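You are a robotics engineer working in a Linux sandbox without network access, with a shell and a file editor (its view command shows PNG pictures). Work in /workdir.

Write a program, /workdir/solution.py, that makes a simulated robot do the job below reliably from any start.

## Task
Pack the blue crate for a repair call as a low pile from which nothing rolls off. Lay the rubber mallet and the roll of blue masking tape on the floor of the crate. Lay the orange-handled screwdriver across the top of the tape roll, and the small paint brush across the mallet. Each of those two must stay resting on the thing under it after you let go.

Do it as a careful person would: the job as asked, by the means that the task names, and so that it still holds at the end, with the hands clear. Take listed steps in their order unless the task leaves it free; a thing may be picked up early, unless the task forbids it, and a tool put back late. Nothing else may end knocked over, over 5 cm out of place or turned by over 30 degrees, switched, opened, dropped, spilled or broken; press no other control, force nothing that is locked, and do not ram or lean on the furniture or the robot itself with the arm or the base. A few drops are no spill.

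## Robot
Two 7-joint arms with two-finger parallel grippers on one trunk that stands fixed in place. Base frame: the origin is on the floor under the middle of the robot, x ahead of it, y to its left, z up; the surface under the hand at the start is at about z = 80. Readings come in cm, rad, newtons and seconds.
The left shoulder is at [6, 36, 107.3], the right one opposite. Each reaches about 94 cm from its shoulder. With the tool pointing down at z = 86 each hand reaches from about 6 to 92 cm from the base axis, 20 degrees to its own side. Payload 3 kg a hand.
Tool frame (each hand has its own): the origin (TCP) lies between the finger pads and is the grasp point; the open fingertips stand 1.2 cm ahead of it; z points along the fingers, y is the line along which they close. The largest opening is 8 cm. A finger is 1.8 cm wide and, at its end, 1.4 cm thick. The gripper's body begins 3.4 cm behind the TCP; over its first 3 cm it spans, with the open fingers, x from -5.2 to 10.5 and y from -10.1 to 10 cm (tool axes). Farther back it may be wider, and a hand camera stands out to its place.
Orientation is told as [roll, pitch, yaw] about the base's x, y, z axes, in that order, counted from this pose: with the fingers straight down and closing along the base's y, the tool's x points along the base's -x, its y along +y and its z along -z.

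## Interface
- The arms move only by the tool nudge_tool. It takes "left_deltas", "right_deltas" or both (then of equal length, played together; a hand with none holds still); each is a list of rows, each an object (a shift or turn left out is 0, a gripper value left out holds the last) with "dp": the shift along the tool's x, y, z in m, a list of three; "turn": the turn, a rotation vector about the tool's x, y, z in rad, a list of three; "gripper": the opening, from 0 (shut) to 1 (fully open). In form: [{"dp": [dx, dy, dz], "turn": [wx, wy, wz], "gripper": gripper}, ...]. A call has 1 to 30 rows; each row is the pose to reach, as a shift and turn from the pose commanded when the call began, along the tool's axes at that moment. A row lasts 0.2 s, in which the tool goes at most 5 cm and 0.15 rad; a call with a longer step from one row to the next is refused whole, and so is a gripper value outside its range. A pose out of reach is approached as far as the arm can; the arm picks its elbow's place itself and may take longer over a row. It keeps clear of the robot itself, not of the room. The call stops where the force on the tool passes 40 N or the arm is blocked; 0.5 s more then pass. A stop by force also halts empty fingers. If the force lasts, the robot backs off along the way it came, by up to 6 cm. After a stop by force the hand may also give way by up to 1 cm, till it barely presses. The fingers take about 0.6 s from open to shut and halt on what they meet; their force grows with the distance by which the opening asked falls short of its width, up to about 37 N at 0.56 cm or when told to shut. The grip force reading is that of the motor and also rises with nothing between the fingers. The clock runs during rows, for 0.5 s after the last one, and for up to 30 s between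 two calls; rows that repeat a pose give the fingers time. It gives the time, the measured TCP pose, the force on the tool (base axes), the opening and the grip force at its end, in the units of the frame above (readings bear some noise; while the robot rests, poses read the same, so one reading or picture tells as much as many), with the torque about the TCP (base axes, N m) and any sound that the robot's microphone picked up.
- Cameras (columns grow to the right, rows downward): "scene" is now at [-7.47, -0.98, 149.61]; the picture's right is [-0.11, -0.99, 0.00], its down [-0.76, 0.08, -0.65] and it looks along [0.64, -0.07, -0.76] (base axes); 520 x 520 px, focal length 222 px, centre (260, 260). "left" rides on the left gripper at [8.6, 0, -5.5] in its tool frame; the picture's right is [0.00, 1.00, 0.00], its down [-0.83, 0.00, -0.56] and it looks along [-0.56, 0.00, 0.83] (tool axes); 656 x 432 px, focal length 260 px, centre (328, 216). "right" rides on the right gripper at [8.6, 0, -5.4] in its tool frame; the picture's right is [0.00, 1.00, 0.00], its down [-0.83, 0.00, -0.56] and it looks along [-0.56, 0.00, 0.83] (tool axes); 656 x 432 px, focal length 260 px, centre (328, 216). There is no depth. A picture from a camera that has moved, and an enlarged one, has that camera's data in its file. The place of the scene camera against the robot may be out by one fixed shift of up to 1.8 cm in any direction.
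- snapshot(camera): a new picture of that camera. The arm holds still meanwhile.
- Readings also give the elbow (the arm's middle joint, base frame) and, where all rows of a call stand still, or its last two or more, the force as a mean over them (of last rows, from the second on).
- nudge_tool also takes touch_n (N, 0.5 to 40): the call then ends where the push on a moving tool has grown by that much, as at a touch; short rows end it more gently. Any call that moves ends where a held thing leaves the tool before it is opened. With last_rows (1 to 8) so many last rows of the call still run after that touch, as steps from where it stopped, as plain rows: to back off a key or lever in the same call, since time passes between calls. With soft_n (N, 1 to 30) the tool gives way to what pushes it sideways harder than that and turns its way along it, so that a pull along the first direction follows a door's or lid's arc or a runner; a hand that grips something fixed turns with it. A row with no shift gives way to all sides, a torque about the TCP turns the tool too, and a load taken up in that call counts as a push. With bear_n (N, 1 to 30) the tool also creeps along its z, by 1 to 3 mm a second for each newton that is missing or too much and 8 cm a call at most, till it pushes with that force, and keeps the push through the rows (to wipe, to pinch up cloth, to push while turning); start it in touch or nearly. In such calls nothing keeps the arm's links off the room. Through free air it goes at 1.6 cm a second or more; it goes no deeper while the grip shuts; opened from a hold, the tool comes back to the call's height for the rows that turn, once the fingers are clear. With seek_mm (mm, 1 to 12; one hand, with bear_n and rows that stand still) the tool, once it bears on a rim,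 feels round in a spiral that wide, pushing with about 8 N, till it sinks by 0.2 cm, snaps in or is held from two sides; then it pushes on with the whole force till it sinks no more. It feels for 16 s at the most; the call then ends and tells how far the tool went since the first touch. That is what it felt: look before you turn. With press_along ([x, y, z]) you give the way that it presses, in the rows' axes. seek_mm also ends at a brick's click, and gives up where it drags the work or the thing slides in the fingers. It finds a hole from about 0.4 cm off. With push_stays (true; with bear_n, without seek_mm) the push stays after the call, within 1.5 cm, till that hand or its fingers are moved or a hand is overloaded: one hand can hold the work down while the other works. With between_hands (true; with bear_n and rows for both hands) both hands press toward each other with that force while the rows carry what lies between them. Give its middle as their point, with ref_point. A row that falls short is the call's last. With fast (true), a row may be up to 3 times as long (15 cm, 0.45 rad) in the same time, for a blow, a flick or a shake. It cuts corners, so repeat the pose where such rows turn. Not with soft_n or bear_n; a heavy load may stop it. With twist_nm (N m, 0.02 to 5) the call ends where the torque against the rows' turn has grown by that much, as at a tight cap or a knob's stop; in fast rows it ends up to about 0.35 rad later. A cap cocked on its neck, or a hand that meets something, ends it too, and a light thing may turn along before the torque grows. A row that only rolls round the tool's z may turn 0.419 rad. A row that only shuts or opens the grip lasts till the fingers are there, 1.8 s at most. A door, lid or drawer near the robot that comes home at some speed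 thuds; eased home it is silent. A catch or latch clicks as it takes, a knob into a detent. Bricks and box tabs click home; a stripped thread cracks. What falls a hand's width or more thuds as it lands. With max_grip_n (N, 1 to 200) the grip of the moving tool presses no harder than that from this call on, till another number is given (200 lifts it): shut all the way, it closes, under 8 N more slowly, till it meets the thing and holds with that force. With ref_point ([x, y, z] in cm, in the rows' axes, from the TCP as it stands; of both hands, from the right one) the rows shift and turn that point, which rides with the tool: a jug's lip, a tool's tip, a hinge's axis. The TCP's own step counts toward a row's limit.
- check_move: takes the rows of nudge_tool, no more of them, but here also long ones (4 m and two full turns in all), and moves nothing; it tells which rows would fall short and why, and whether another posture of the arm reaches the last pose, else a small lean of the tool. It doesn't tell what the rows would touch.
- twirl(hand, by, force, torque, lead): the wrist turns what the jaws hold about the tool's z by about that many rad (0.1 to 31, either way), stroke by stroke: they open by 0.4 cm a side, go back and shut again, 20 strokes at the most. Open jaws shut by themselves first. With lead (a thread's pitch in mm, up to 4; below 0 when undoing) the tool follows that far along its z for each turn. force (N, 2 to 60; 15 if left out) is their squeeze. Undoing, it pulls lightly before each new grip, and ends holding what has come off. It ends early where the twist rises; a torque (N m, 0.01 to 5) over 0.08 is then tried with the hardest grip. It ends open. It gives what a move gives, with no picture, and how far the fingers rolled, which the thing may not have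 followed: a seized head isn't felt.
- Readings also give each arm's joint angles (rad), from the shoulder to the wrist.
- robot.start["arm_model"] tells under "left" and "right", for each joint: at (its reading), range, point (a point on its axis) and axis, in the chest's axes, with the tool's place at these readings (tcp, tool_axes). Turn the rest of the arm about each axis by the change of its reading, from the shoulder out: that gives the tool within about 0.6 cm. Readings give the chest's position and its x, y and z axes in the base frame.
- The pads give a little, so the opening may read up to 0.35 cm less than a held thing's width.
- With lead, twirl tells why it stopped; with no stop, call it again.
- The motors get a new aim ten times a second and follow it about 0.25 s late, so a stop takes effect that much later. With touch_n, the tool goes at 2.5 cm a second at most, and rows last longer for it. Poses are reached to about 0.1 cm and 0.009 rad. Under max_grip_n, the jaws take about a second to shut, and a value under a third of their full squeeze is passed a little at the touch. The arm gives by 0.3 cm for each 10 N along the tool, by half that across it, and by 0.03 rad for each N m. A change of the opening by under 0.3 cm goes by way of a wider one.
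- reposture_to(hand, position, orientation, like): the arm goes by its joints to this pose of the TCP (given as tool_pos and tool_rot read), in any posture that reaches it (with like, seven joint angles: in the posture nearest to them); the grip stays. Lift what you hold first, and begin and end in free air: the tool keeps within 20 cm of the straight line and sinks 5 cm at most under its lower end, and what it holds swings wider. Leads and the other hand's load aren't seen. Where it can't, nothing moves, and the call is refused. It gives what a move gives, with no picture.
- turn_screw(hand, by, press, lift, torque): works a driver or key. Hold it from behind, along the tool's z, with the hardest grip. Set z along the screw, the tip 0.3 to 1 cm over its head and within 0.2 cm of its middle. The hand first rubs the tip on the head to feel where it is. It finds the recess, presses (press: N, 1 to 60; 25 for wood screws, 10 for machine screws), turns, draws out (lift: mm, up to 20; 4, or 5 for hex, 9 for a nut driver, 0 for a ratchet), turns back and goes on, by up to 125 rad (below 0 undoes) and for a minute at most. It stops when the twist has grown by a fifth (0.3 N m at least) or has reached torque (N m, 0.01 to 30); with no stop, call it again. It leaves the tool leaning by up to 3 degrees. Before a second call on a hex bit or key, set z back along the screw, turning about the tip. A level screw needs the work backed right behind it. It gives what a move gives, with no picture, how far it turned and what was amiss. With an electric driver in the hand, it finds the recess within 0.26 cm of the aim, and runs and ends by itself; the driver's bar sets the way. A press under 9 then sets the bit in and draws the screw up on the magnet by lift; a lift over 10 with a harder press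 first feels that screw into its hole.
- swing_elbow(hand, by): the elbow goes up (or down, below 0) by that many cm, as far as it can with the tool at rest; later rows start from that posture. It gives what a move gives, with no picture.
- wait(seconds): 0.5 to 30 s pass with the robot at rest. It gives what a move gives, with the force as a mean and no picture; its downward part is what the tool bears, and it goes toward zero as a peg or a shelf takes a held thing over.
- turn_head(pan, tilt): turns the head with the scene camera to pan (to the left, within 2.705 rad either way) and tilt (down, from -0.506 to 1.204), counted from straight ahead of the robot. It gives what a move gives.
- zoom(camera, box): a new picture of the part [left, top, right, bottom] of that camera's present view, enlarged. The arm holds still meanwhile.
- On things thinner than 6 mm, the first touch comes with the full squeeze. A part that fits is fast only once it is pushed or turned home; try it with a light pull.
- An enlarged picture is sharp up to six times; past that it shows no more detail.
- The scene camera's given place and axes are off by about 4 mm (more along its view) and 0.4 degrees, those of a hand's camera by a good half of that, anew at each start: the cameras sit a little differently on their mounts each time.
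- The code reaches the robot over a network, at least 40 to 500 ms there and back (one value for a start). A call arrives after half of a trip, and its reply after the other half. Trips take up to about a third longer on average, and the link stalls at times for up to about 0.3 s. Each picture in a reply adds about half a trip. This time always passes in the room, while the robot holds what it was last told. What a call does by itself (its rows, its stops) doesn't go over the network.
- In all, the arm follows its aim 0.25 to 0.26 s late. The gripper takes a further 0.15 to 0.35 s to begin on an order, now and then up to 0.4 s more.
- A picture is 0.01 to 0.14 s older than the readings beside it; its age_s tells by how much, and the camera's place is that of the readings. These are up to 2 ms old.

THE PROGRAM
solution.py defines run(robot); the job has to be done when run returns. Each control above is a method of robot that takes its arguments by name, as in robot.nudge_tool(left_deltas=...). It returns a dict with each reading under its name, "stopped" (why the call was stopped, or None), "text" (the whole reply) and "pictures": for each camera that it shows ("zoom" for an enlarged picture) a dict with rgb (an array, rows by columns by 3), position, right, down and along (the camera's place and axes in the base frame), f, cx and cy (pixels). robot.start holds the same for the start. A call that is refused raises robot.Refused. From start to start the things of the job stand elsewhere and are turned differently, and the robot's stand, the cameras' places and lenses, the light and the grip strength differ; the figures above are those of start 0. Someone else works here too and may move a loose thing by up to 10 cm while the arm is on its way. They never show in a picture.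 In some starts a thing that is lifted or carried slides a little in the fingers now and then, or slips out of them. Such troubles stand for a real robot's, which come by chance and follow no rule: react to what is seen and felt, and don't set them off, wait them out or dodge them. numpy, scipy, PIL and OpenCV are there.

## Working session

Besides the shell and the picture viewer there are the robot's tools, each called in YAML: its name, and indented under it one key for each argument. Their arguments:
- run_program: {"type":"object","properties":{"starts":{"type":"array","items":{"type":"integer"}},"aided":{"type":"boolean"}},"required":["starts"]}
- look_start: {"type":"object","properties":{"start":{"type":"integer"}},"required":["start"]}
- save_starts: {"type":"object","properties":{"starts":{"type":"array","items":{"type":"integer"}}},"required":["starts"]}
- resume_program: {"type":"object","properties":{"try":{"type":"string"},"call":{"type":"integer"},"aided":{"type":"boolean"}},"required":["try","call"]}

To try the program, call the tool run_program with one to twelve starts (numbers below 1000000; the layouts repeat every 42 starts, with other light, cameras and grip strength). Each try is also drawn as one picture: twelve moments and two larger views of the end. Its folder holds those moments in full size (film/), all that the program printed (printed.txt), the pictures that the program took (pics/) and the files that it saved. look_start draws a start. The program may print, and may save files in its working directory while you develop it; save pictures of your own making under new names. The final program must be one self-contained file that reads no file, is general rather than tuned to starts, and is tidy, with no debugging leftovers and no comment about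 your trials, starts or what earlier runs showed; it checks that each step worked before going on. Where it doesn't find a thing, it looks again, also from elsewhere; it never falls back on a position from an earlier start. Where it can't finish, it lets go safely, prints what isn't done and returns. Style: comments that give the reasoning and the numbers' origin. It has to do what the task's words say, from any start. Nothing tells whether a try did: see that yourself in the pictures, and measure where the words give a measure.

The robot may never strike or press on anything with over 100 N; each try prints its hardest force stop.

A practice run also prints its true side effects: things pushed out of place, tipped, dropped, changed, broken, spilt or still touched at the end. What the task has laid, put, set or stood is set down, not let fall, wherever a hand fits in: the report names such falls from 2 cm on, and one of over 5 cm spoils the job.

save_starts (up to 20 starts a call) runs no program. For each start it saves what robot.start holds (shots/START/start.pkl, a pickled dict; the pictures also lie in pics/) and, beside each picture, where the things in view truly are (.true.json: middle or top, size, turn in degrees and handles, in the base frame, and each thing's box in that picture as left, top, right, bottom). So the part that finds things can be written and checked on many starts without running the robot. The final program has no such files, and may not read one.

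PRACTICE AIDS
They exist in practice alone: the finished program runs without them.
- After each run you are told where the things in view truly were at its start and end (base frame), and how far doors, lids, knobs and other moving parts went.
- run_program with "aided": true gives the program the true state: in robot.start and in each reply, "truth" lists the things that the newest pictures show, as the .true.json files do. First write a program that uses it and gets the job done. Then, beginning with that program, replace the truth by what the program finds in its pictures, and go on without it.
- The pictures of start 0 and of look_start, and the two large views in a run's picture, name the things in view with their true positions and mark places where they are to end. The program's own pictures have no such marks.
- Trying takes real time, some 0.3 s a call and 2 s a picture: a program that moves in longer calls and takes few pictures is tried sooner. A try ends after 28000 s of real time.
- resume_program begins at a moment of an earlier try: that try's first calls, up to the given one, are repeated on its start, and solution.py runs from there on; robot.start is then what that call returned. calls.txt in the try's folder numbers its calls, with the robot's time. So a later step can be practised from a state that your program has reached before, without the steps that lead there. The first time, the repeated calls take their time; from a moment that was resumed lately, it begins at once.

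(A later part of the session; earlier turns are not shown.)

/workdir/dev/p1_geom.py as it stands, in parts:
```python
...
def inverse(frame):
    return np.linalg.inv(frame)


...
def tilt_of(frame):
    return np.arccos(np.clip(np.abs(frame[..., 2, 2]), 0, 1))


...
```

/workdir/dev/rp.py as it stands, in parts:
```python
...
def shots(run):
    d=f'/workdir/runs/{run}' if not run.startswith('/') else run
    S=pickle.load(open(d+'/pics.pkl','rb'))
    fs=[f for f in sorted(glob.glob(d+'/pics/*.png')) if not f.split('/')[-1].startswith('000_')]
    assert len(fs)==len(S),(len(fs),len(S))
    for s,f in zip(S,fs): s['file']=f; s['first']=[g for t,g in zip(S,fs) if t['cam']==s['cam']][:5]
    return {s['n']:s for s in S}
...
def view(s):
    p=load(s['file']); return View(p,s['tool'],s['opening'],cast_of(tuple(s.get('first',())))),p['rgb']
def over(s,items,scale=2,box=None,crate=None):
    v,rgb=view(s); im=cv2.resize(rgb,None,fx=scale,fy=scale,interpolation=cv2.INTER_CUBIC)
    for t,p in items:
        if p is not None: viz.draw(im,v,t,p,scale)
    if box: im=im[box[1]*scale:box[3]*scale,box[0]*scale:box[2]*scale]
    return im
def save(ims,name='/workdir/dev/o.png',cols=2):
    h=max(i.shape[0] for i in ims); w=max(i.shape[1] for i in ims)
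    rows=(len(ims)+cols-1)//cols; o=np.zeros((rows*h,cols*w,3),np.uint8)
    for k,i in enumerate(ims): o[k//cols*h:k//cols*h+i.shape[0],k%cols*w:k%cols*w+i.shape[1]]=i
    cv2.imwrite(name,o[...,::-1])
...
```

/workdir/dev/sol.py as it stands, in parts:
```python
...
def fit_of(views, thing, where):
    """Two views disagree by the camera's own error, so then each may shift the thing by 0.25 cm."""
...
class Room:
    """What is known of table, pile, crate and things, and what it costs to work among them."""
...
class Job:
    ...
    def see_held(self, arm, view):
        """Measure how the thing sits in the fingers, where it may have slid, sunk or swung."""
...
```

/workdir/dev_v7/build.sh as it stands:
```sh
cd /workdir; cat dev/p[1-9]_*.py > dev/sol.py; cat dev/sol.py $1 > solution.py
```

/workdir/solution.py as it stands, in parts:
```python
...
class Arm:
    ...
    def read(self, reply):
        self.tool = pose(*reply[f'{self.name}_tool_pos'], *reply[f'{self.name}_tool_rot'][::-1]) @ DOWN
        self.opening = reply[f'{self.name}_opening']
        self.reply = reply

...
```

```bash
cd /workdir/dev; bash build.sh dev/hook.py; cd ..; cp -r dev dev_v8; python -c "import ast;ast.parse(open('solution.py').read())"; ls runs | tail -15; nproc; cat dev/t25.py; cat dev/rp.py; cat dev/t3.py
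```

```text
028_start23
029_start42
029_start43
029_start44
029_start45
029_start46
029_start47
029_start48
029_start49
029_start50
029_start51
029_start52
029_start53
030_start50
031_start50
2
# planner on layouts 20.. from the surveys of their runs
from rp import *
import sys,time,t3
from t21 import room_from
def one(run):
    t0=time.time(); S=shots(run); r=room_from(run,sorted(S)[3]); ok,line,_=t3.simulate(r); return f'{run} {line} {time.time()-t0:.1f}'
if __name__=='__main__':
    from multiprocessing import Pool
    for l in Pool(2).imap(one,sys.argv[1:]): print(l,flush=True)
# replay helpers: pictures of a run with their logged state
import pickle,glob,numpy as np,cv2,sys
sys.path.insert(0,'/workdir/dev')
from util import load
from sol import *
import viz
def shots(run):
    d=f'/workdir/runs/{run}' if not run.startswith('/') else run
    S=pickle.load(open(d+'/pics.pkl','rb'))
    fs=[f for f in sorted(glob.glob(d+'/pics/*.png')) if not f.split('/')[-1].startswith('000_')]
    assert len(fs)==len(S),(len(fs),len(S))
    for s,f in zip(S,fs): s['file']=f; s['first']=[g for t,g in zip(S,fs) if t['cam']==s['cam']][:5]
    return {s['n']:s for s in S}
import functools
@functools.lru_cache(None)
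def cast_of(fs): return np.mean([c for c in (colour_cast(load(f)) for f in fs) if c] or [0])
def view(s):
    p=load(s['file']); return View(p,s['tool'],s['opening'],cast_of(tuple(s.get('first',())))),p['rgb']
def over(s,items,scale=2,box=None,crate=None):
    v,rgb=view(s); im=cv2.resize(rgb,None,fx=scale,fy=scale,interpolation=cv2.INTER_CUBIC)
    for t,p in items:
        if p is not None: viz.draw(im,v,t,p,scale)
    if box: im=im[box[1]*scale:box[3]*scale,box[0]*scale:box[2]*scale]
    return im
def save(ims,name='/workdir/dev/o.png',cols=2):
    h=max(i.shape[0] for i in ims); w=max(i.shape[1] for i in ims)
    rows=(len(ims)+cols-1)//cols; o=np.zeros((rows*h,cols*w,3),np.uint8)
    for k,i in enumerate(ims): o[k//cols*h:k//cols*h+i.shape[0],k%cols*w:k%cols*w+i.shape[1]]=i
    cv2.imwrite(name,o[...,::-1])
def tp(thing,t,z=None,pitch=None):
    P=thing.lying(*t['centre'][:2],np.radians(t['yaw']),FLOOR_Z if z is None else z)
    return P
from data import *
from sol import *
import time,sys
TB={0:(47,-55.5,38,100,-42),2:(47,-45.5,47.5,100,-31.5),6:(52,-55.5,38,105,-42),11:(47,-50.5,43,100,-36.5),14:(52,-50.5,43,105,-36.5)}
for k,j in((10,6),(12,6),(17,14),(18,14)):TB[k]=TB[j]
def room_of(k):
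    T=truth(k); r=Room(); r.near,r.right,r.left,r.pile_front,r.pile_end=TB.get(k,TB[0])
    r.crate=pose(*T['crate']['centre'][:2],FLOOR_Z,np.radians(T['crate']['yaw']))
    for t in r.things: t.pose=t.lying(*T[t.name]['centre'][:2],np.radians(T[t.name]['yaw']))
    return r
def job_of(r):
    j=Job.__new__(Job); j.room=r; j.laid=set(); j.handled=set(); j.layings=dict.fromkeys(r.things,0); j.mirror=None; j.home=r.crate; j.sake=None; return j
def simulate(r,j=None,most=16):
    j=j or job_of(r)
    if j.mirror is None: j.mirror=best_mirror(r)
    line=str(j.mirror); log=[]; last=None
    for it in range(most):
        if j.done(): return True,line,log
        try: t,p=j.next_move()
        except Setback as e: return False,line+f' NONE {e}',log
        if t is not last: line+=' | '+t.name[:3]
        last=t; log.append((t,t.pose,p)); S='LR'[p.side<0]
        if not isinstance(p,Haul): j.laid.discard(t)
        if isinstance(p,Haul):
            j.sake=t; r.move_crate(shifted(r.crate,p.shift)); line+=f' haul{S}({p.cost:.0f},{p.shift[0]:.0f},{p.shift[1]:.0f})'
        elif isinstance(p,Stroke):
            d=(p.end[:3,3]-p.start[:3,3])*[1,1,0]; line+=f" stroke{S}({p.cost:.0f},{np.degrees(tilt_of(p.start)):.0f}d,z{p.start[2,3]:.1f},{d[0]:.0f},{d[1]:.0f})"; t.pose=p.result
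        elif p.stop is not None:
            line+=f" {'lift' if p.firm else 'drag'}{S}({p.cost:.0f},{np.degrees(tilt_of(p.tool)):.0f}d{'*' if p.opening==8 else ''}->{p.stop[0,3]:.0f},{p.stop[1,3]:.0f},{np.degrees(yaw_of(p.stop)):.0f})"; t.pose=t.lying(*p.stop[:2,3],yaw_of(p.stop),r.surface(p.stop))
        else:
            line+=f" {S}({p.cost:.0f},{np.degrees(tilt_of(p.tool)):.0f}d{'*' if p.opening==8 else ''})"
            g=r.places(p.side,t,*j.goals(t),(inverse(p.gripped)@p.tool)[None],p.width)
            if g[0][0]>=IMPOSSIBLE: line+='!'
            t.pose=g[2][0]; j.laid.add(t); j.layings[t]+=1
    return False,line+' STUCK',log
def one(k):
    t0=time.time(); ok,line,_=simulate(room_of(k)); return f'{k} {line} {time.time()-t0:.1f}'
if __name__=='__main__':
    from multiprocessing import Pool
    for l in Pool(4).imap(one,[int(a) for a in sys.argv[1:]] or range(20)): print(l,flush=True)
```

run_program:
  starts: [89,94,65,54,55,56,57,58,59,60,61,62]

```text
start 89: the program ran to its end; ended at 309 s after 142 calls; force stops 0; side effects: none; picture: runs/032_start89/film.png
truly, at the start (base frame, cm): rubber mallet middle [77.8, 15.9, 82.9], turned 9.0 degrees; blue crate top [65.1, -18.1, 80.6], turned -105.0 degrees; masking tape middle [81.9, 31.2, 81.2], turned -80.0 degrees; cross screwdriver middle [92.7, -45.8, 81.5], turned -65.0 degrees; paint brush middle [52.8, -53.5, 80.6], turned 174.0 degrees; blue crate middle [65.1, -18.1, 87.5], turned -105.0 degrees
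truly, at the end (base frame, cm): rubber mallet middle [60.9, -17.1, 83.5], turned -84.0 degrees; blue crate top [65.1, -18.1, 80.6], turned -105.0 degrees; masking tape middle [69.6, -10.8, 81.8], turned -79.0 degrees; cross screwdriver middle [72.7, -8.8, 84.0], turned 30.0 degrees; paint brush middle [61.6, -20.4, 84.3], turned -174.0 degrees
Trying again: the tape slipped out of the fingers.
Packed: mallet and tape on the floor of the crate, screwdriver on the tape, brush on the mallet.

start 94: the program ran to its end; ended at 262 s after 121 calls; force stops 0; side effects: none; picture: runs/032_start94/film.png
truly, at the start (base frame, cm): rubber mallet middle [76.0, 15.1, 82.9], turned -180.0 degrees; blue crate top [66.7, -17.1, 80.6], turned 178.0 degrees; masking tape middle [93.3, 30.5, 81.2], turned 117.0 degrees; cross screwdriver middle [69.0, -40.4, 81.5], turned 3.0 degrees; paint brush middle [58.6, -51.8, 80.6], turned 166.0 degrees; blue crate middle [66.7, -17.1, 87.5], turned 178.0 degrees
truly, at the end (base frame, cm): rubber mallet middle [66.9, -20.9, 83.5], turned 20.0 degrees; blue crate top [66.7, -17.1, 80.6], turned 178.0 degrees; masking tape middle [59.1, -14.7, 81.8], turned -28.0 degrees; cross screwdriver middle [56.1, -12.3, 84.0], turned 137.0 degrees; paint brush middle [71.0, -19.8, 84.4], turned 108.0 degrees
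Packed: mallet and tape on the floor of the crate, screwdriver on the tape, brush on the mallet.

start 65: the program ran to its end; ended at 514 s after 206 calls; force stops 0; side effects: none; picture: runs/032_start65/film.png
truly, at the start (base frame, cm): rubber mallet middle [69.6, 35.0, 82.9], turned -180.0 degrees; blue crate top [64.0, -4.0, 80.6], turned 88.0 degrees; masking tape middle [80.3, 47.0, 81.2], turned -90.0 degrees; cross screwdriver middle [96.0, -20.2, 81.5], turned -60.0 degrees; paint brush middle [60.2, -34.7, 80.6], turned 33.0 degrees; blue crate middle [64.0, -4.0, 87.5], turned 88.0 degrees
truly, at the end (base frame, cm): rubber mallet middle [67.7, -3.2, 83.5], turned -112.0 degrees; blue crate top [63.8, -3.2, 80.6], turned 89.0 degrees; masking tape middle [61.6, 5.3, 81.8], turned -106.0 degrees; cross screwdriver middle [64.0, 7.5, 83.9], turned 44.0 degrees; paint brush middle [66.3, -6.0, 84.3], turned -20.0 degrees
Packed: mallet and tape on the floor of the crate, screwdriver on the tape, brush on the mallet.

start 54: the program ran to its end; ended at 268 s after 121 calls; force stops 0; side effects: none; picture: runs/032_start54/film.png
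truly, at the start (base frame, cm): rubber mallet middle [81.9, 20.0, 82.9], turned -180.0 degrees; blue crate top [72.1, -10.4, 80.6], turned 7.0 degrees; masking tape middle [83.1, 33.0, 81.2], turned 173.0 degrees; cross screwdriver middle [78.9, -40.8, 81.5], turned -114.0 degrees; paint brush middle [61.9, -46.7, 80.6], turned -172.0 degrees; blue crate middle [72.1, -10.4, 87.5], turned 7.0 degrees
truly, at the end (base frame, cm): rubber mallet middle [71.7, -6.1, 83.5], turned -15.0 degrees; blue crate top [72.1, -10.4, 80.6], turned 7.0 degrees; masking tape middle [64.5, -13.4, 81.8], turned 170.0 degrees; cross screwdriver middle [67.1, -14.9, 84.1], turned -30.0 degrees; paint brush middle [75.8, -6.8, 84.4], turned -103.0 degrees
Packed: mallet and tape on the floor of the crate, screwdriver on the tape, brush on the mallet.

start 55: the program ran to its end; ended at 507 s after 207 calls; force stops 0; side effects: none; picture: runs/032_start55/film.png
truly, at the start (base frame, cm): rubber mallet middle [80.4, 20.0, 82.9], turned -180.0 degrees; blue crate top [66.7, -9.0, 80.6], turned 0.0 degrees; masking tape middle [80.4, 32.0, 81.2], turned 90.0 degrees; cross screwdriver middle [93.1, -26.6, 81.5], turned 100.0 degrees; paint brush middle [56.6, -35.6, 80.6], turned -45.0 degrees; blue crate middle [66.7, -9.0, 87.5], turned 0.0 degrees
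truly, at the end (base frame, cm): rubber mallet middle [66.7, -4.8, 83.5], turned -159.0 degrees; blue crate top [66.7, -9.0, 80.6], turned 0.0 degrees; masking tape middle [74.7, -11.2, 81.8], turned 74.0 degrees; cross screwdriver middle [77.3, -13.4, 83.5], turned -43.0 degrees; paint brush middle [62.9, -5.8, 84.4], turned -68.0 degrees
Trying again: the tape lies elsewhere now.
Packed: mallet and tape on the floor of the crate, screwdriver on the tape, brush on the mallet.

start 56: the program ran to its end; ended at 532 s after 231 calls; force stops 0; side effects: none; picture: runs/032_start56/film.png
truly, at the start (base frame, cm): rubber mallet middle [81.3, 21.8, 82.9], turned 176.0 degrees; blue crate top [78.6, -12.7, 80.6], turned -102.0 degrees; masking tape middle [92.6, 37.6, 81.2], turned -5.0 degrees; cross screwdriver middle [94.0, -42.3, 81.5], turned 8.0 degrees; paint brush middle [58.1, -45.1, 80.6], turned 28.0 degrees; blue crate middle [78.6, -12.7, 87.5], turned -102.0 degrees
truly, at the end (base frame, cm): rubber mallet middle [74.3, -11.7, 83.5], turned 57.0 degrees; blue crate top [78.6, -12.7, 80.6], turned -102.0 degrees; masking tape middle [79.2, -21.3, 81.8], turned 141.0 degrees; cross screwdriver middle [81.1, -24.8, 84.0], turned -57.0 degrees; paint brush middle [76.3, -9.3, 84.3], turned 148.0 degrees
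Trying again: the tape cannot be put there as it is held.
Trying again: the tape cannot be put there as it is held.
Trying again: the tape cannot be put there as it is held.
Packed: mallet and tape on the floor of the crate, screwdriver on the tape, brush on the mallet.

start 57: the program ran to its end; ended at 271 s after 128 calls; force stops 0; side effects: none; picture: runs/032_start57/film.png
truly, at the start (base frame, cm): rubber mallet middle [66.0, 20.0, 82.9], turned -180.0 degrees; blue crate top [69.2, -11.3, 80.6], turned -78.0 degrees; masking tape middle [60.7, 32.6, 81.2], turned -86.0 degrees; cross screwdriver middle [75.6, -41.1, 81.5], turned 175.0 degrees; paint brush middle [55.2, -43.7, 80.6], turned 75.0 degrees; blue crate middle [69.2, -11.3, 87.5], turned -78.0 degrees; wound stator middle [104.3, -19.8, 97.2], turned 89.0 degrees; wound stator middle [104.3, -15.4, 100.9], turned 88.0 degrees; wound stator middle [104.5, -24.2, 93.5], turned 179.0 degrees; wound stator middle [104.3, -11.0, 104.6], turned 89.0 degrees; wound stator middle [104.3, -15.4, 93.5], turned 91.0 degrees; wound stator middle [104.4, -28.6, 89.8], turned 88.0 degrees; wound stator middle [104.4, -11.0, 97.2], turned 89.0 degrees; wound stator middle [104.4, -19.8, 89.8], turned 90.0 degrees
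truly, at the end (base frame, cm): rubber mallet middle [73.5, -10.5, 83.5], turned 123.0 degrees; masking tape middle [68.4, -19.6, 81.8], turned -167.0 degrees; cross screwdriver middle [66.2, -17.4, 84.1], turned 135.0 degrees; paint brush middle [71.6, -8.0, 84.3], turned 33.0 degrees
Trying again: the tape is not where it was.
Packed: mallet and tape on the floor of the crate, screwdriver on the tape, brush on the mallet.

start 58: the program ran to its end; ended at 278 s after 132 calls; force stops 0; side effects: none; picture: runs/032_start58/film.png
truly, at the start (base frame, cm): rubber mallet middle [69.1, 16.1, 82.9], turned 175.0 degrees; blue crate top [72.4, -10.3, 80.6], turned 169.0 degrees; masking tape middle [80.5, 33.3, 81.2], turned 7.0 degrees; cross screwdriver middle [89.6, -43.1, 81.5], turned 79.0 degrees; paint brush middle [58.2, -41.4, 80.6], turned 110.0 degrees; blue crate middle [72.4, -10.3, 87.5], turned 169.0 degrees
truly, at the end (base frame, cm): rubber mallet middle [72.7, -6.1, 83.5], turned -32.0 degrees; blue crate top [72.4, -10.3, 80.6], turned 169.0 degrees; masking tape middle [63.6, -11.0, 81.8], turned -19.0 degrees; cross screwdriver middle [62.0, -8.1, 84.0], turned 119.0 degrees; paint brush middle [75.3, -8.0, 84.3], turned 60.0 degrees
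Trying again: the mallet is not where it was.
Packed: mallet and tape on the floor of the crate, screwdriver on the tape, brush on the mallet.

start 59: the program ran to its end; ended at 402 s after 173 calls; force stops 0; side effects: none; picture: runs/032_start59/film.png
truly, at the start (base frame, cm): rubber mallet middle [75.6, 19.6, 82.9], turned -2.0 degrees; blue crate top [73.4, -11.6, 80.6], turned 22.0 degrees; masking tape middle [61.4, 38.5, 81.2], turned 177.0 degrees; cross screwdriver middle [96.3, -43.6, 81.5], turned -176.0 degrees; paint brush middle [65.9, -42.1, 80.6], turned -111.0 degrees; blue crate middle [73.4, -11.6, 87.5], turned 22.0 degrees
truly, at the end (base frame, cm): rubber mallet middle [71.9, -7.9, 83.5], turned 1.0 degrees; blue crate top [73.4, -11.6, 80.6], turned 22.0 degrees; masking tape middle [66.3, -17.0, 81.8], turned 179.0 degrees; cross screwdriver middle [63.6, -15.6, 84.1], turned 150.0 degrees; paint brush middle [75.1, -7.6, 84.3], turned -86.0 degrees
Trying again: the mallet lies elsewhere now.
Packed: mallet and tape on the floor of the crate, screwdriver on the tape, brush on the mallet.

start 60: the program ran to its end; ended at 353 s after 149 calls; force stops 0; side effects: none; picture: runs/032_start60/film.png
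truly, at the start (base frame, cm): rubber mallet middle [76.0, 21.4, 82.9], turned -180.0 degrees; blue crate top [67.4, -7.4, 80.6], turned -5.0 degrees; masking tape middle [94.5, 36.3, 81.2], turned -52.0 degrees; cross screwdriver middle [93.6, -38.1, 81.5], turned 30.0 degrees; paint brush middle [71.9, -44.2, 80.6], turned 85.0 degrees; blue crate middle [67.4, -7.4, 87.5], turned -5.0 degrees
truly, at the end (base frame, cm): rubber mallet middle [66.4, -11.4, 83.5], turned 154.0 degrees; blue crate top [67.4, -7.4, 80.6], turned -5.0 degrees; masking tape middle [75.3, -5.6, 81.8], turned -28.0 degrees; cross screwdriver middle [78.0, -3.4, 84.0], turned 37.0 degrees; paint brush middle [62.5, -9.7, 84.4], turned 64.0 degrees
Trying again: the mallet lies elsewhere now.
Trying again: the mallet slipped out of the fingers.
Packed: mallet and tape on the floor of the crate, screwdriver on the tape, brush on the mallet.

start 61: the program ran to its end; ended at 302 s after 150 calls; force stops 0; side effects: none; picture: runs/032_start61/film.png
truly, at the start (base frame, cm): rubber mallet middle [75.4, 20.0, 82.9], turned -180.0 degrees; blue crate top [69.3, -11.0, 80.6], turned 78.0 degrees; masking tape middle [86.0, 33.3, 81.2], turned -175.0 degrees; cross screwdriver middle [89.8, -44.8, 81.5], turned -135.0 degrees; paint brush middle [54.9, -41.2, 80.6], turned 171.0 degrees; blue crate middle [69.3, -11.0, 87.5], turned 78.0 degrees
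truly, at the end (base frame, cm): rubber mallet middle [73.0, -12.0, 83.5], turned -123.0 degrees; blue crate top [69.3, -11.0, 80.6], turned 78.0 degrees; masking tape middle [68.3, -3.1, 81.8], turned -135.0 degrees; cross screwdriver middle [66.2, -5.5, 84.1], turned -135.0 degrees; paint brush middle [71.1, -15.5, 84.4], turned 148.0 degrees
Packed: mallet and tape on the floor of the crate, screwdriver on the tape, brush on the mallet.

start 62: the program ran to its end; ended at 422 s after 176 calls; force stops 0; side effects: none; picture: runs/032_start62/film.png
truly, at the start (base frame, cm): rubber mallet middle [75.4, 20.0, 82.9], turned -180.0 degrees; blue crate top [68.6, -10.4, 80.6], turned 90.0 degrees; masking tape middle [86.1, 33.8, 81.2], turned 93.0 degrees; cross screwdriver middle [91.2, -40.6, 81.5], turned -92.0 degrees; paint brush middle [64.2, -41.7, 80.6], turned -48.0 degrees; blue crate middle [68.6, -10.4, 87.5], turned 90.0 degrees
truly, at the end (base frame, cm): rubber mallet middle [72.6, -10.4, 83.5], turned -111.0 degrees; blue crate top [68.6, -10.4, 80.6], turned 90.0 degrees; masking tape middle [66.0, -2.7, 81.8], turned 150.0 degrees; cross screwdriver middle [63.8, -5.1, 84.1], turned -129.0 degrees; paint brush middle [71.4, -13.2, 84.3], turned -21.0 degrees
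Trying again: the mallet slipped out of the fingers.
Trying again: there is less room for the hand at the screwdriver than it seemed.
Packed: mallet and tape on the floor of the crate, screwdriver on the tape, brush on the mallet.
```

```bash
cd /workdir; cut -c1-220 runs/032_start56/log.txt | sed -n 1,140p
```

```text
[9 13s]  see mallet True q0.78/1.00 n9 (81.32,21.34,82.05 y174.6 p-1.1 r0.2) 
[9 13s]  see tape True q0.91/1.00 n9 (92.60,37.64,81.27 y-41.1 p-0.5 r0.3) 
[9 13s]  see screwdriver True q0.62/1.00 n9 (93.25,-42.74,81.35 y6.8 p2.6 r0.0) 
[9 13s]  see brush True q0.87/1.00 n9 (57.58,-45.20,80.61 y27.6 p0.2 r-0.3) 
[9 13s] ADVANCE [[-0.192, -0.36], [0.312, 0.291]]
[10 36s] PICK mallet left c9.1 o5.0 tilt2 (75.16,21.92,82.47 y174.6 p2.3 r0.2) at [6.2 0.  0.3] stop (59.00,12.50,82.10 y84.6 p-3.4 r0.0)
[13 44s]  see mallet True q0.90/0.74 n1 (80.76,21.66,82.11 y175.7 p-0.4 r-0.3) 
[16 51s]  see mallet True q0.88/0.50 n1 (80.94,21.65,82.08 y175.6 p-2.4 r-0.2) 
[19 58s]  gripped 2.26 (-6.21,0.06,-0.78 y-0.1 p-3.5 r0.3)
[21 60s]  held mallet (-6.18,0.17,-0.93 y-0.3 p-5.9 r0.3) open2.26 
[21 60s]  carry z 87 87 87 87 88 88 100 100 100 100 100 100 100 100 100 100 100 100 100 100 100 100 100 100 100 100 100 100 100 100 100 100 100 100 100 100 100 100 100 100 100 turn91 (59.72,18.67,99.95 y84.9 p2.5 r-0.3)
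[24 70s]  held mallet (-6.18,0.23,-0.95 y-0.5 p-6.2 r0.4) open2.26 
[27 78s]  held mallet (-6.18,0.26,-0.92 y-0.4 p-6.2 r0.4) open2.26 
[29 83s]    stop  [59.75, 18.67, 82.63] [0.2, 0.5, -5.1]
[29 83s]  down (59.00,12.50,82.10 y84.6 p-3.4 r0.0) dz-0.09
[34 90s]  see mallet True q0.92/0.74 n1 (59.01,12.66,82.08 y84.8 p-0.6 r-0.5) 
[34 90s] ADVANCE [[1.255, -0.99], [-0.178, -0.374]]
[35 95s] STRAIGHTEN left [0.695, -1.182, -0.876, 2.398, -0.805, 1.686, 0.147]
[36 98s]   -> [-0.592, -0.607, -0.031, 2.478, -0.017, 1.258, -0.609]
[36 98s] PICK mallet right c1.1 o5.0 tilt4 (59.69,20.13,82.46 y84.9 p-4.0 r-0.5) at [ 7.5 -0.   0.3] stop None
[40 110s]  see mallet True q0.91/0.64 n1 (59.26,12.11,82.04 y84.7 p-0.7 r-0.5) 
[43 116s]  see mallet True q0.83/0.51 n1 (59.23,12.09,82.06 y84.9 p-1.7 r-0.4) 
[46 123s]  gripped 2.27 (-7.53,0.03,0.12 y-0.1 p3.3 r-0.2)
[48 125s]  held mallet (-7.53,0.00,-0.14 y-0.2 p1.0 r-0.2) open2.27 
[48 125s]  carry z 87 87 100 100 100 100 100 100 100 100 turn28 (78.43,-5.44,100.43 y57.0 p-4.4 r0.2)
[50 129s]  held mallet (-7.53,-0.05,-0.10 y-0.2 p1.0 r-0.3) open2.27 
[53 137s]  held mallet (-7.53,-0.03,-0.17 y-0.3 p0.8 r-0.3) open2.27 
[55 142s]    stop  [78.41, -5.45, 83.09] [-0.1, 0.2, -3.5]
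[55 142s]  down (74.34,-11.72,82.70 y56.8 p-3.4 r0.0) dz-0.33
[62 152s]  crate (78.21,-13.01,80.60 y78.0 p-0.0 r0.0) 
[62 152s]  see mallet True q0.84/0.82 n1 (74.36,-11.73,82.61 y56.3 p-0.9 r-0.8) 
[62 152s] ADVANCE [[-0.592, -0.031], [0.297, 0.052]]
[63 157s] PICK tape left c6.8 o4.4 tilt21 (90.48,33.45,81.71 y-26.2 p-21.2 r0.2) at [0.1 4.7 0.5] stop (67.00,20.50,81.25 y3.9 p-0.0 r0.0)
[67 166s]  see tape True q1.00/0.99 n1 (92.95,37.62,81.24 y-38.9 p0.1 r0.0) 
[70 173s]  see tape True q0.99/1.00 n1 (92.99,37.56,81.23 y-34.9 p-0.1 r0.1) 
[73 180s]  gripped 1.62 (-0.18,4.74,-0.50 y179.9 p-20.8 r0.3)
[75 182s]  held tape (-0.90,4.72,-0.70 y179.6 p-41.0 r0.7) open1.62 
[75 182s] SETBACK the tape cannot be put there as it is held
[77 184s]  held tape (-0.90,4.72,-0.70 y179.6 p-41.0 r0.7) open1.62 
[77 184s] SETBACK the tape cannot be put there as it is held
[79 187s]  held tape (-0.90,4.72,-0.70 y179.6 p-41.0 r0.7) open1.62 
[79 187s] SETBACK the tape cannot be put there as it is held
[80 192s]    stop  [90.83, 33.4, 81.77] [1.3, -0.2, 0.6]
[83 198s] FIND tape
[87 207s]  crate (78.26,-13.02,80.60 y78.0 p-0.0 r0.0) 
[87 207s]  see tape True q0.92/1.00 n7 (92.78,36.51,81.24 y45.4 p-0.3 r-0.1) 
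[87 207s] ADVANCE [[-0.548, -0.072], [0.265, 0.056]]
[88 213s] PICK tape left c6.9 o4.4 tilt21 (90.35,40.53,81.69 y30.4 p-21.0 r0.0) at [-0.1  4.7  0.4] stop (67.00,20.50,81.25 y-119.6 p-0.0 r0.0)
[91 222s]  see tape True q1.00/1.00 n1 (93.10,37.80,81.24 y44.4 p0.2 r0.1) 
[94 229s]  see tape True q1.00/1.00 n1 (93.18,37.82,81.22 y41.6 p-0.1 r-0.0) 
[97 236s]  gripped 1.85 (-0.21,-4.61,-0.37 y-0.1 p20.6 r-0.1)
[99 238s]  held tape (-0.77,-4.57,-0.62 y0.1 p34.9 r0.9) open1.85 
[99 238s]  carry z 88 88 88 88 88 88 88 88 88 88 88 88 88 88 88 88 88 88 88 turn121 (71.59,20.25,87.93 y-88.8 p-34.9 r-1.1)
[102 247s]  held tape (-0.83,-4.56,-0.76 y-0.0 p32.8 r1.2) open1.85 
[105 250s]  held tape (-0.81,-4.56,-0.74 y-0.0 p32.4 r1.3) open1.85 
[107 254s]    stop  [71.56, 20.23, 82.59] [-0.6, 0.1, 0.7]
[107 254s]  down (67.00,20.50,81.25 y-89.6 p-0.0 r0.0) dz0.40
[114 268s]  see tape True q0.98/1.00 n1 (67.27,20.32,81.25 y-87.2 p-0.1 r0.0) 
[114 268s] ADVANCE [[-1.098, 1.347], [-0.164, -0.394]]
[115 272s] PICK tape right c1.7 o4.4 tilt7 (62.57,20.09,81.55 y92.8 p-6.8 r-0.0) at [-0.   4.7  0.3] stop None
[119 283s]  see tape True q1.00/1.00 n1 (67.13,19.94,81.18 y-89.8 p-1.4 r-0.1) 
[122 290s]  see tape True q0.99/0.98 n1 (67.04,19.90,81.11 y-97.3 p-1.2 r-0.1) 
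[125 296s]  gripped 1.69 (-0.06,-4.72,-0.41 y0.0 p6.9 r-0.0)
[127 298s]  held tape (-0.16,-4.70,-0.71 y0.0 p5.8 r-0.1) open1.66 
[127 298s]  carry z 87 100 100 100 100 100 100 100 100 100 100 100 100 100 100 turn90 (78.88,-16.67,99.58 y3.0 p-5.8 r0.1)
[129 303s]  held tape (-0.21,-4.69,-0.74 y-0.0 p6.2 r-0.2) open1.66 
[132 311s]  held tape (-0.22,-4.69,-0.70 y-0.0 p6.6 r-0.3) open1.66 
[134 316s]    stop  [78.92, -16.67, 82.26] [-0.2, 0.3, 0.4]
[134 316s]  down (79.04,-21.36,81.85 y3.0 p-0.0 r0.0) dz-0.33
[141 326s]  crate (78.29,-13.07,80.60 y78.0 p-0.0 r0.0) 
[141 326s]  see tape True q0.96/1.00 n1 (78.87,-21.45,81.73 y3.9 p0.7 r0.2) 
[141 326s] ADVANCE [[-1.089, 0.374], [0.304, -0.131]]
[141 326s] STROKE screwdriver right c12.5 (86.87,-40.13,82.07 y70.0 p-25.3 r-10.2) (87.53,-45.69,82.07 y70.0 p-25.3 r-10.2)
[144 335s]  see screwdriver True q0.88/0.77 n1 (93.86,-42.63,81.28 y6.5 p2.3 r-0.0) 
[147 342s]  see screwdriver True q0.81/1.00 n1 (93.77,-42.76,81.15 y7.6 p3.7 r0.0) 
[149 348s]    stop  [87.34, -40.23, 82.21] [-0.4, 0.1, -0.6]
[150 352s]  ended (88.14,-45.65,81.68 y70.8 p-25.3 r-9.9)
[156 364s]  see screwdriver True q0.67/1.00 n1 (92.68,-41.77,81.27 y69.2 p1.6 r1.4) 
[156 364s] ADVANCE [[-1.089, 0.374], [-0.005, -0.201]]
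[156 364s] STROKE screwdriver right c14.8 (93.42,-50.56,82.20 y-173.6 p37.5 r14.6) (85.55,-47.48,82.09 y-177.2 p26.5 r10.7)
[160 381s]  see screwdriver True q0.91/0.78 n1 (93.36,-41.76,81.30 y68.1 p2.4 r-0.0) 
[163 388s]  see screwdriver True q0.96/0.49 n1 (93.36,-41.82,81.31 y68.5 p2.4 r0.0) 
[165 394s]    stop  [93.92, -50.69, 82.32] [-0.5, 0.1, 0.3]
[166 400s]  ended (86.27,-47.44,82.92 y-177.6 p26.6 r11.1)
[173 419s]  see screwdriver True q0.72/1.00 n1 (92.22,-43.67,81.27 y8.4 p2.2 r-0.9) 
[173 419s] ADVANCE [[-1.089, 0.374], [-0.028, -0.091]]
[173 419s] PICK screwdriver right c9.1 o8.0 tilt14 (85.52,-46.35,81.98 y7.3 p-13.8 r3.7) at [-7.  -0.   0.6] stop None
[176 424s]  see screwdriver True q0.79/1.00 n1 (92.32,-43.76,81.28 y7.9 p2.3 r-0.0) 
[179 431s]  see screwdriver True q0.80/1.00 n1 (91.93,-43.78,81.23 y8.5 p4.5 r0.1) 
[182 438s]  gripped 3.08 (6.66,-0.07,-2.56 y0.1 p15.6 r-0.1)
[184 440s]  held screwdriver (6.66,-0.07,-2.56 y0.1 p15.6 r-0.1) open3.08 
[184 440s]  carry z 94 96 99 100 100 100 100 100 100 100 100 turn61 (76.47,-18.19,100.31 y-52.6 p-11.6 r0.1)
[186 444s]  held screwdriver (6.66,-0.07,-2.56 y0.1 p15.6 r-0.1) open3.08 
[186 444s]  below tape (78.86,-21.19,81.72 y3.9 p0.7 r0.3) 
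[186 444s]  carry z 100 100 100 turn8 (76.91,-17.64,100.41 y-60.1 p-11.6 r0.1)
[188 445s]  held screwdriver (6.66,-0.07,-2.56 y0.1 p15.6 r-0.1) open3.08 
[188 445s]  below tape (78.91,-21.15,81.71 y3.9 p0.7 r0.4) 
[191 452s]  held screwdriver (6.66,-0.07,-2.56 y0.1 p15.6 r-0.1) open3.05 
[191 452s]  below tape (78.82,-21.08,81.71 y3.9 p0.7 r0.3) 
[193 457s]    stop  [76.86, -17.56, 85.27] [0.6, -0.1, -0.4]
[193 457s]  down (80.32,-23.68,84.04 y-60.0 p4.0 r0.0) dz0.07
[200 467s]  crate (78.33,-13.13,80.60 y78.0 p-0.0 r0.0) 
[200 467s]  see screwdriver True q0.68/1.00 n1 (80.98,-24.69,83.49 y-56.2 p7.3 r0.7) 
[200 467s] ADVANCE [[-1.089, 0.374], [0.251, -0.112]]
[200 467s] PICK brush right c1.0 o6.1 tilt0 (59.80,-44.04,81.48 y27.6 p0.2 r-0.3) at [ 2.5 -0.   0.9] stop None
[203 473s]  see brush True q0.87/1.00 n1 (57.76,-45.44,80.61 y28.0 p0.5 r-0.0) 
[206 480s]  see brush True q0.89/0.94 n1 (57.73,-45.41,80.59 y28.0 p1.0 r0.0) 
[209 487s]  gripped 3.51 (-2.51,-0.13,-0.92 y0.2 p-0.2 r-0.1)
[211 489s]  held brush (-2.38,-0.09,-1.12 y0.3 p1.2 r-0.1) open3.51 
[211 489s]  carry z 86 86 86 99 99 99 99 99 99 99 99 99 99 99 99 99 99 99 99 turn118 (74.38,-8.26,99.42 y146.0 p-0.4 r-0.8)
[213 495s]  held brush (-2.36,-0.05,-1.05 y-0.0 p0.2 r-0.2) open3.51 
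[213 495s]  below mallet (74.65,-11.65,82.60 y57.5 p-0.7 r-0.7) 
[216 502s]  held brush (-2.36,-0.03,-1.14 y0.3 p1.6 r-0.1) open3.51 
[216 502s]  below mallet (74.68,-11.66,82.62 y57.8 p-1.3 r-0.5) 
[218 507s]    stop  [74.57, -8.21, 85.25] [1.0, 0.1, -0.2]
[218 507s]  down (76.66,-9.38,84.02 y147.8 p0.7 r-0.7) dz0.05
[219 507s]  below mallet (74.74,-11.68,82.61 y58.2 p-1.5 r-0.5) 
[219 507s]  crossing [0.4  2.88] true  (76.60,-9.45,84.07 y147.7 p0.3 r-0.6)
[226 520s]  crate (78.25,-13.06,80.60 y78.0 p-0.0 r0.0) 
[226 520s]  see brush True q0.82/0.75 n1 (76.52,-9.43,83.82 y147.3 p7.7 r-1.4) 
[226 520s] INSPECT
[230 527s]  crate (78.26,-13.02,80.60 y78.0 p-0.0 r0.0) 
[230 527s]  see mallet True q0.80/0.90 n1 (74.55,-11.72,82.30 y56.7 p-2.1 r-0.4) 
[230 527s]  see tape True q0.97/0.70 n1 (79.23,-21.58,81.80 y0.2 p0.2 r-0.1) 
[230 527s]  see screwdriver True q0.67/0.98 n1 (81.16,-24.81,83.26 y-55.9 p7.3 r-0.8) 
[230 527s]  see brush True q0.88/0.75 n1 (76.48,-9.45,83.87 y145.9 p10.6 r-4.3) 
[231 531s] END real 647 layings {'mallet': 1, 'tape': 1, 'screwdriver': 1, 'brush': 1}
```

```bash
cd /workdir/dev; cat t24.py; OMP_NUM_THREADS=1 PYTHONPATH=.:$PYTHONPATH python t24.py 032_start89 032_start94 032_start65 032_start54 032_start55 032_start56 032_start57 032_start58 032_start59 032_start60 032_start61 032_start62
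```

```text
from rp import *
import sys
# last picture of each run, cropped round the crate
ims=[]
for run in sys.argv[1:]:
    S=shots(run); N=sorted(S); s=S[N[-2]]; v,rgb=view(s)
    c=v.project(s['crate'][None,:3,3])[0].astype(int); x0=int(np.clip(c[0]-165,0,656-330)); y0=int(np.clip(c[1]-135,0,432-270))
    im=cv2.resize(np.ascontiguousarray(rgb[y0:y0+270,x0:x0+330]),None,fx=1.45,fy=1.45,interpolation=cv2.INTER_CUBIC)
    e=s['est']; cv2.putText(im,f"{run[4:]} b{np.degrees(pitch_of(e['brush'])):.0f} s{np.degrees(pitch_of(e['screwdriver'])):.0f}",(5,20),0,.7,(255,255,0),2); ims.append(im)
save(ims,cols=4 if len(ims)>6 else 3)
```

View /workdir/dev/o.png

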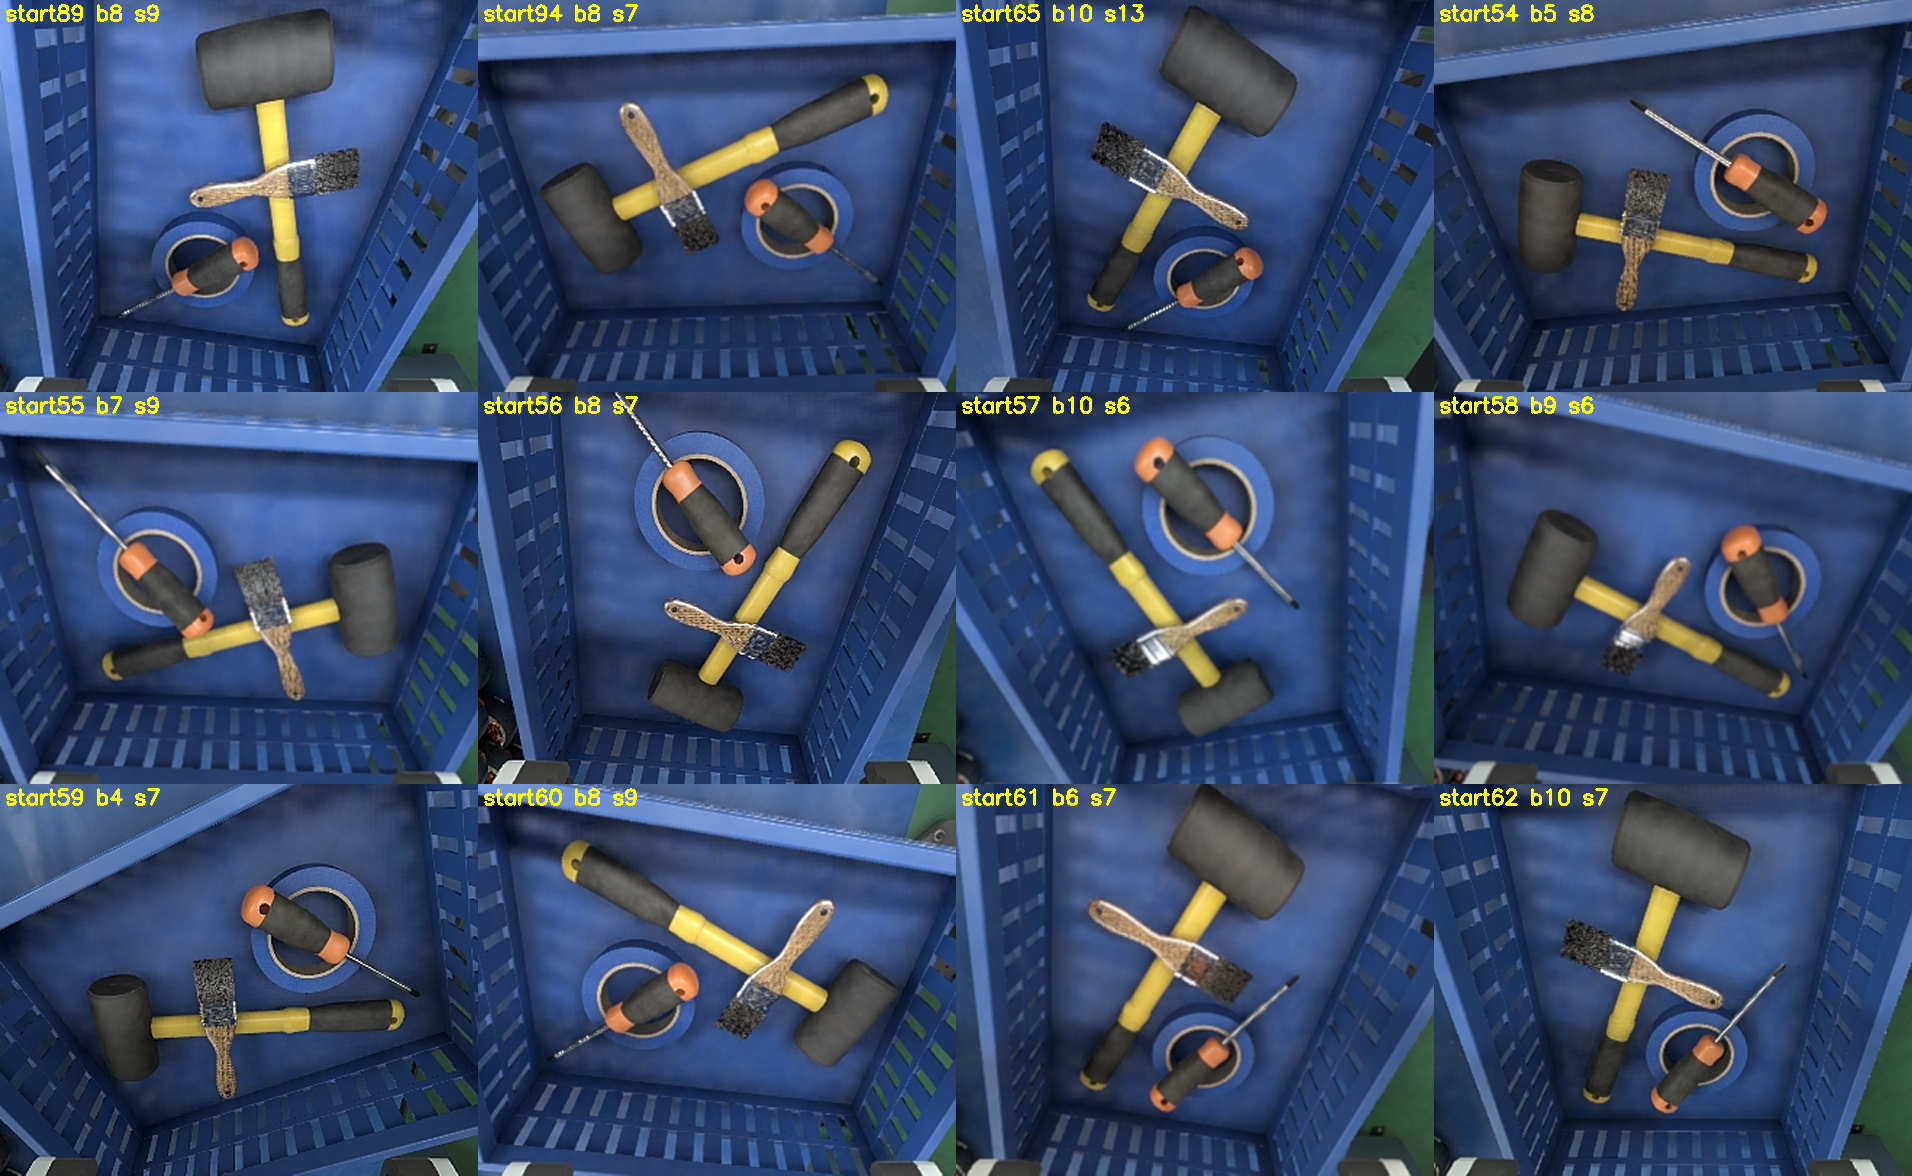

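```bash
cd /workdir/dev; cat > t32.py <<'E'
from rp import *
import sys
S=shots('032_start56'); r=Room(); ims=[]
for n in (75,99,102,105):
    s=S[n]; v,rgb=view(s); t=r.tape
    last=s['tool']@inverse(s['held'])
    j=Job.__new__(Job); j.room=r
    class A: pass
    a=A(); a.tool=s['tool']; a.held=s['held']; a.thing=t
    j.see_held(a,v)
    print(n,fit_of([v],t,last)[1:],fit_of([v],t,t.pose)[1:],np.degrees(tilt_of(last)),np.degrees(tilt_of(t.pose)))
    if n in(75,99): ims+= [over(s,[(t,last)],3,(170,170,490,432)),over(s,[(t,t.pose)],3,(170,170,490,432))]
save(ims)
E
OMP_NUM_THREADS=1 PYTHONPATH=.:$PYTHONPATH python t32.py
```

```text
75 (np.float64(0.04525445011076419), np.float64(0.567321178117723)) (np.float64(0.5096647211053035), np.float64(0.568314959178678)) 0.33410816975584373 20.229429774540186
99 (np.float64(0.07091538897548477), np.float64(0.7602401129963956)) (np.float64(0.49131366701709683), np.float64(0.6076394753144339)) 0.4305351137601953 13.956721000716222
102 (np.float64(0.4307403065303031), np.float64(0.6128750774084852)) (np.float64(0.49301521500445106), np.float64(0.5995813397134888)) 0.21149379379220398 2.065718037412738
105 (np.float64(0.466771276369579), np.float64(0.6055555555557948)) (np.float64(0.466771276369579), np.float64(0.6055555555557948)) 0.2689010325081672 0.2689010325081672/workdir/dev/sol.py:360: RuntimeWarning: invalid value encountered in divide
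  return points, colour, weight / weight.sum()
```

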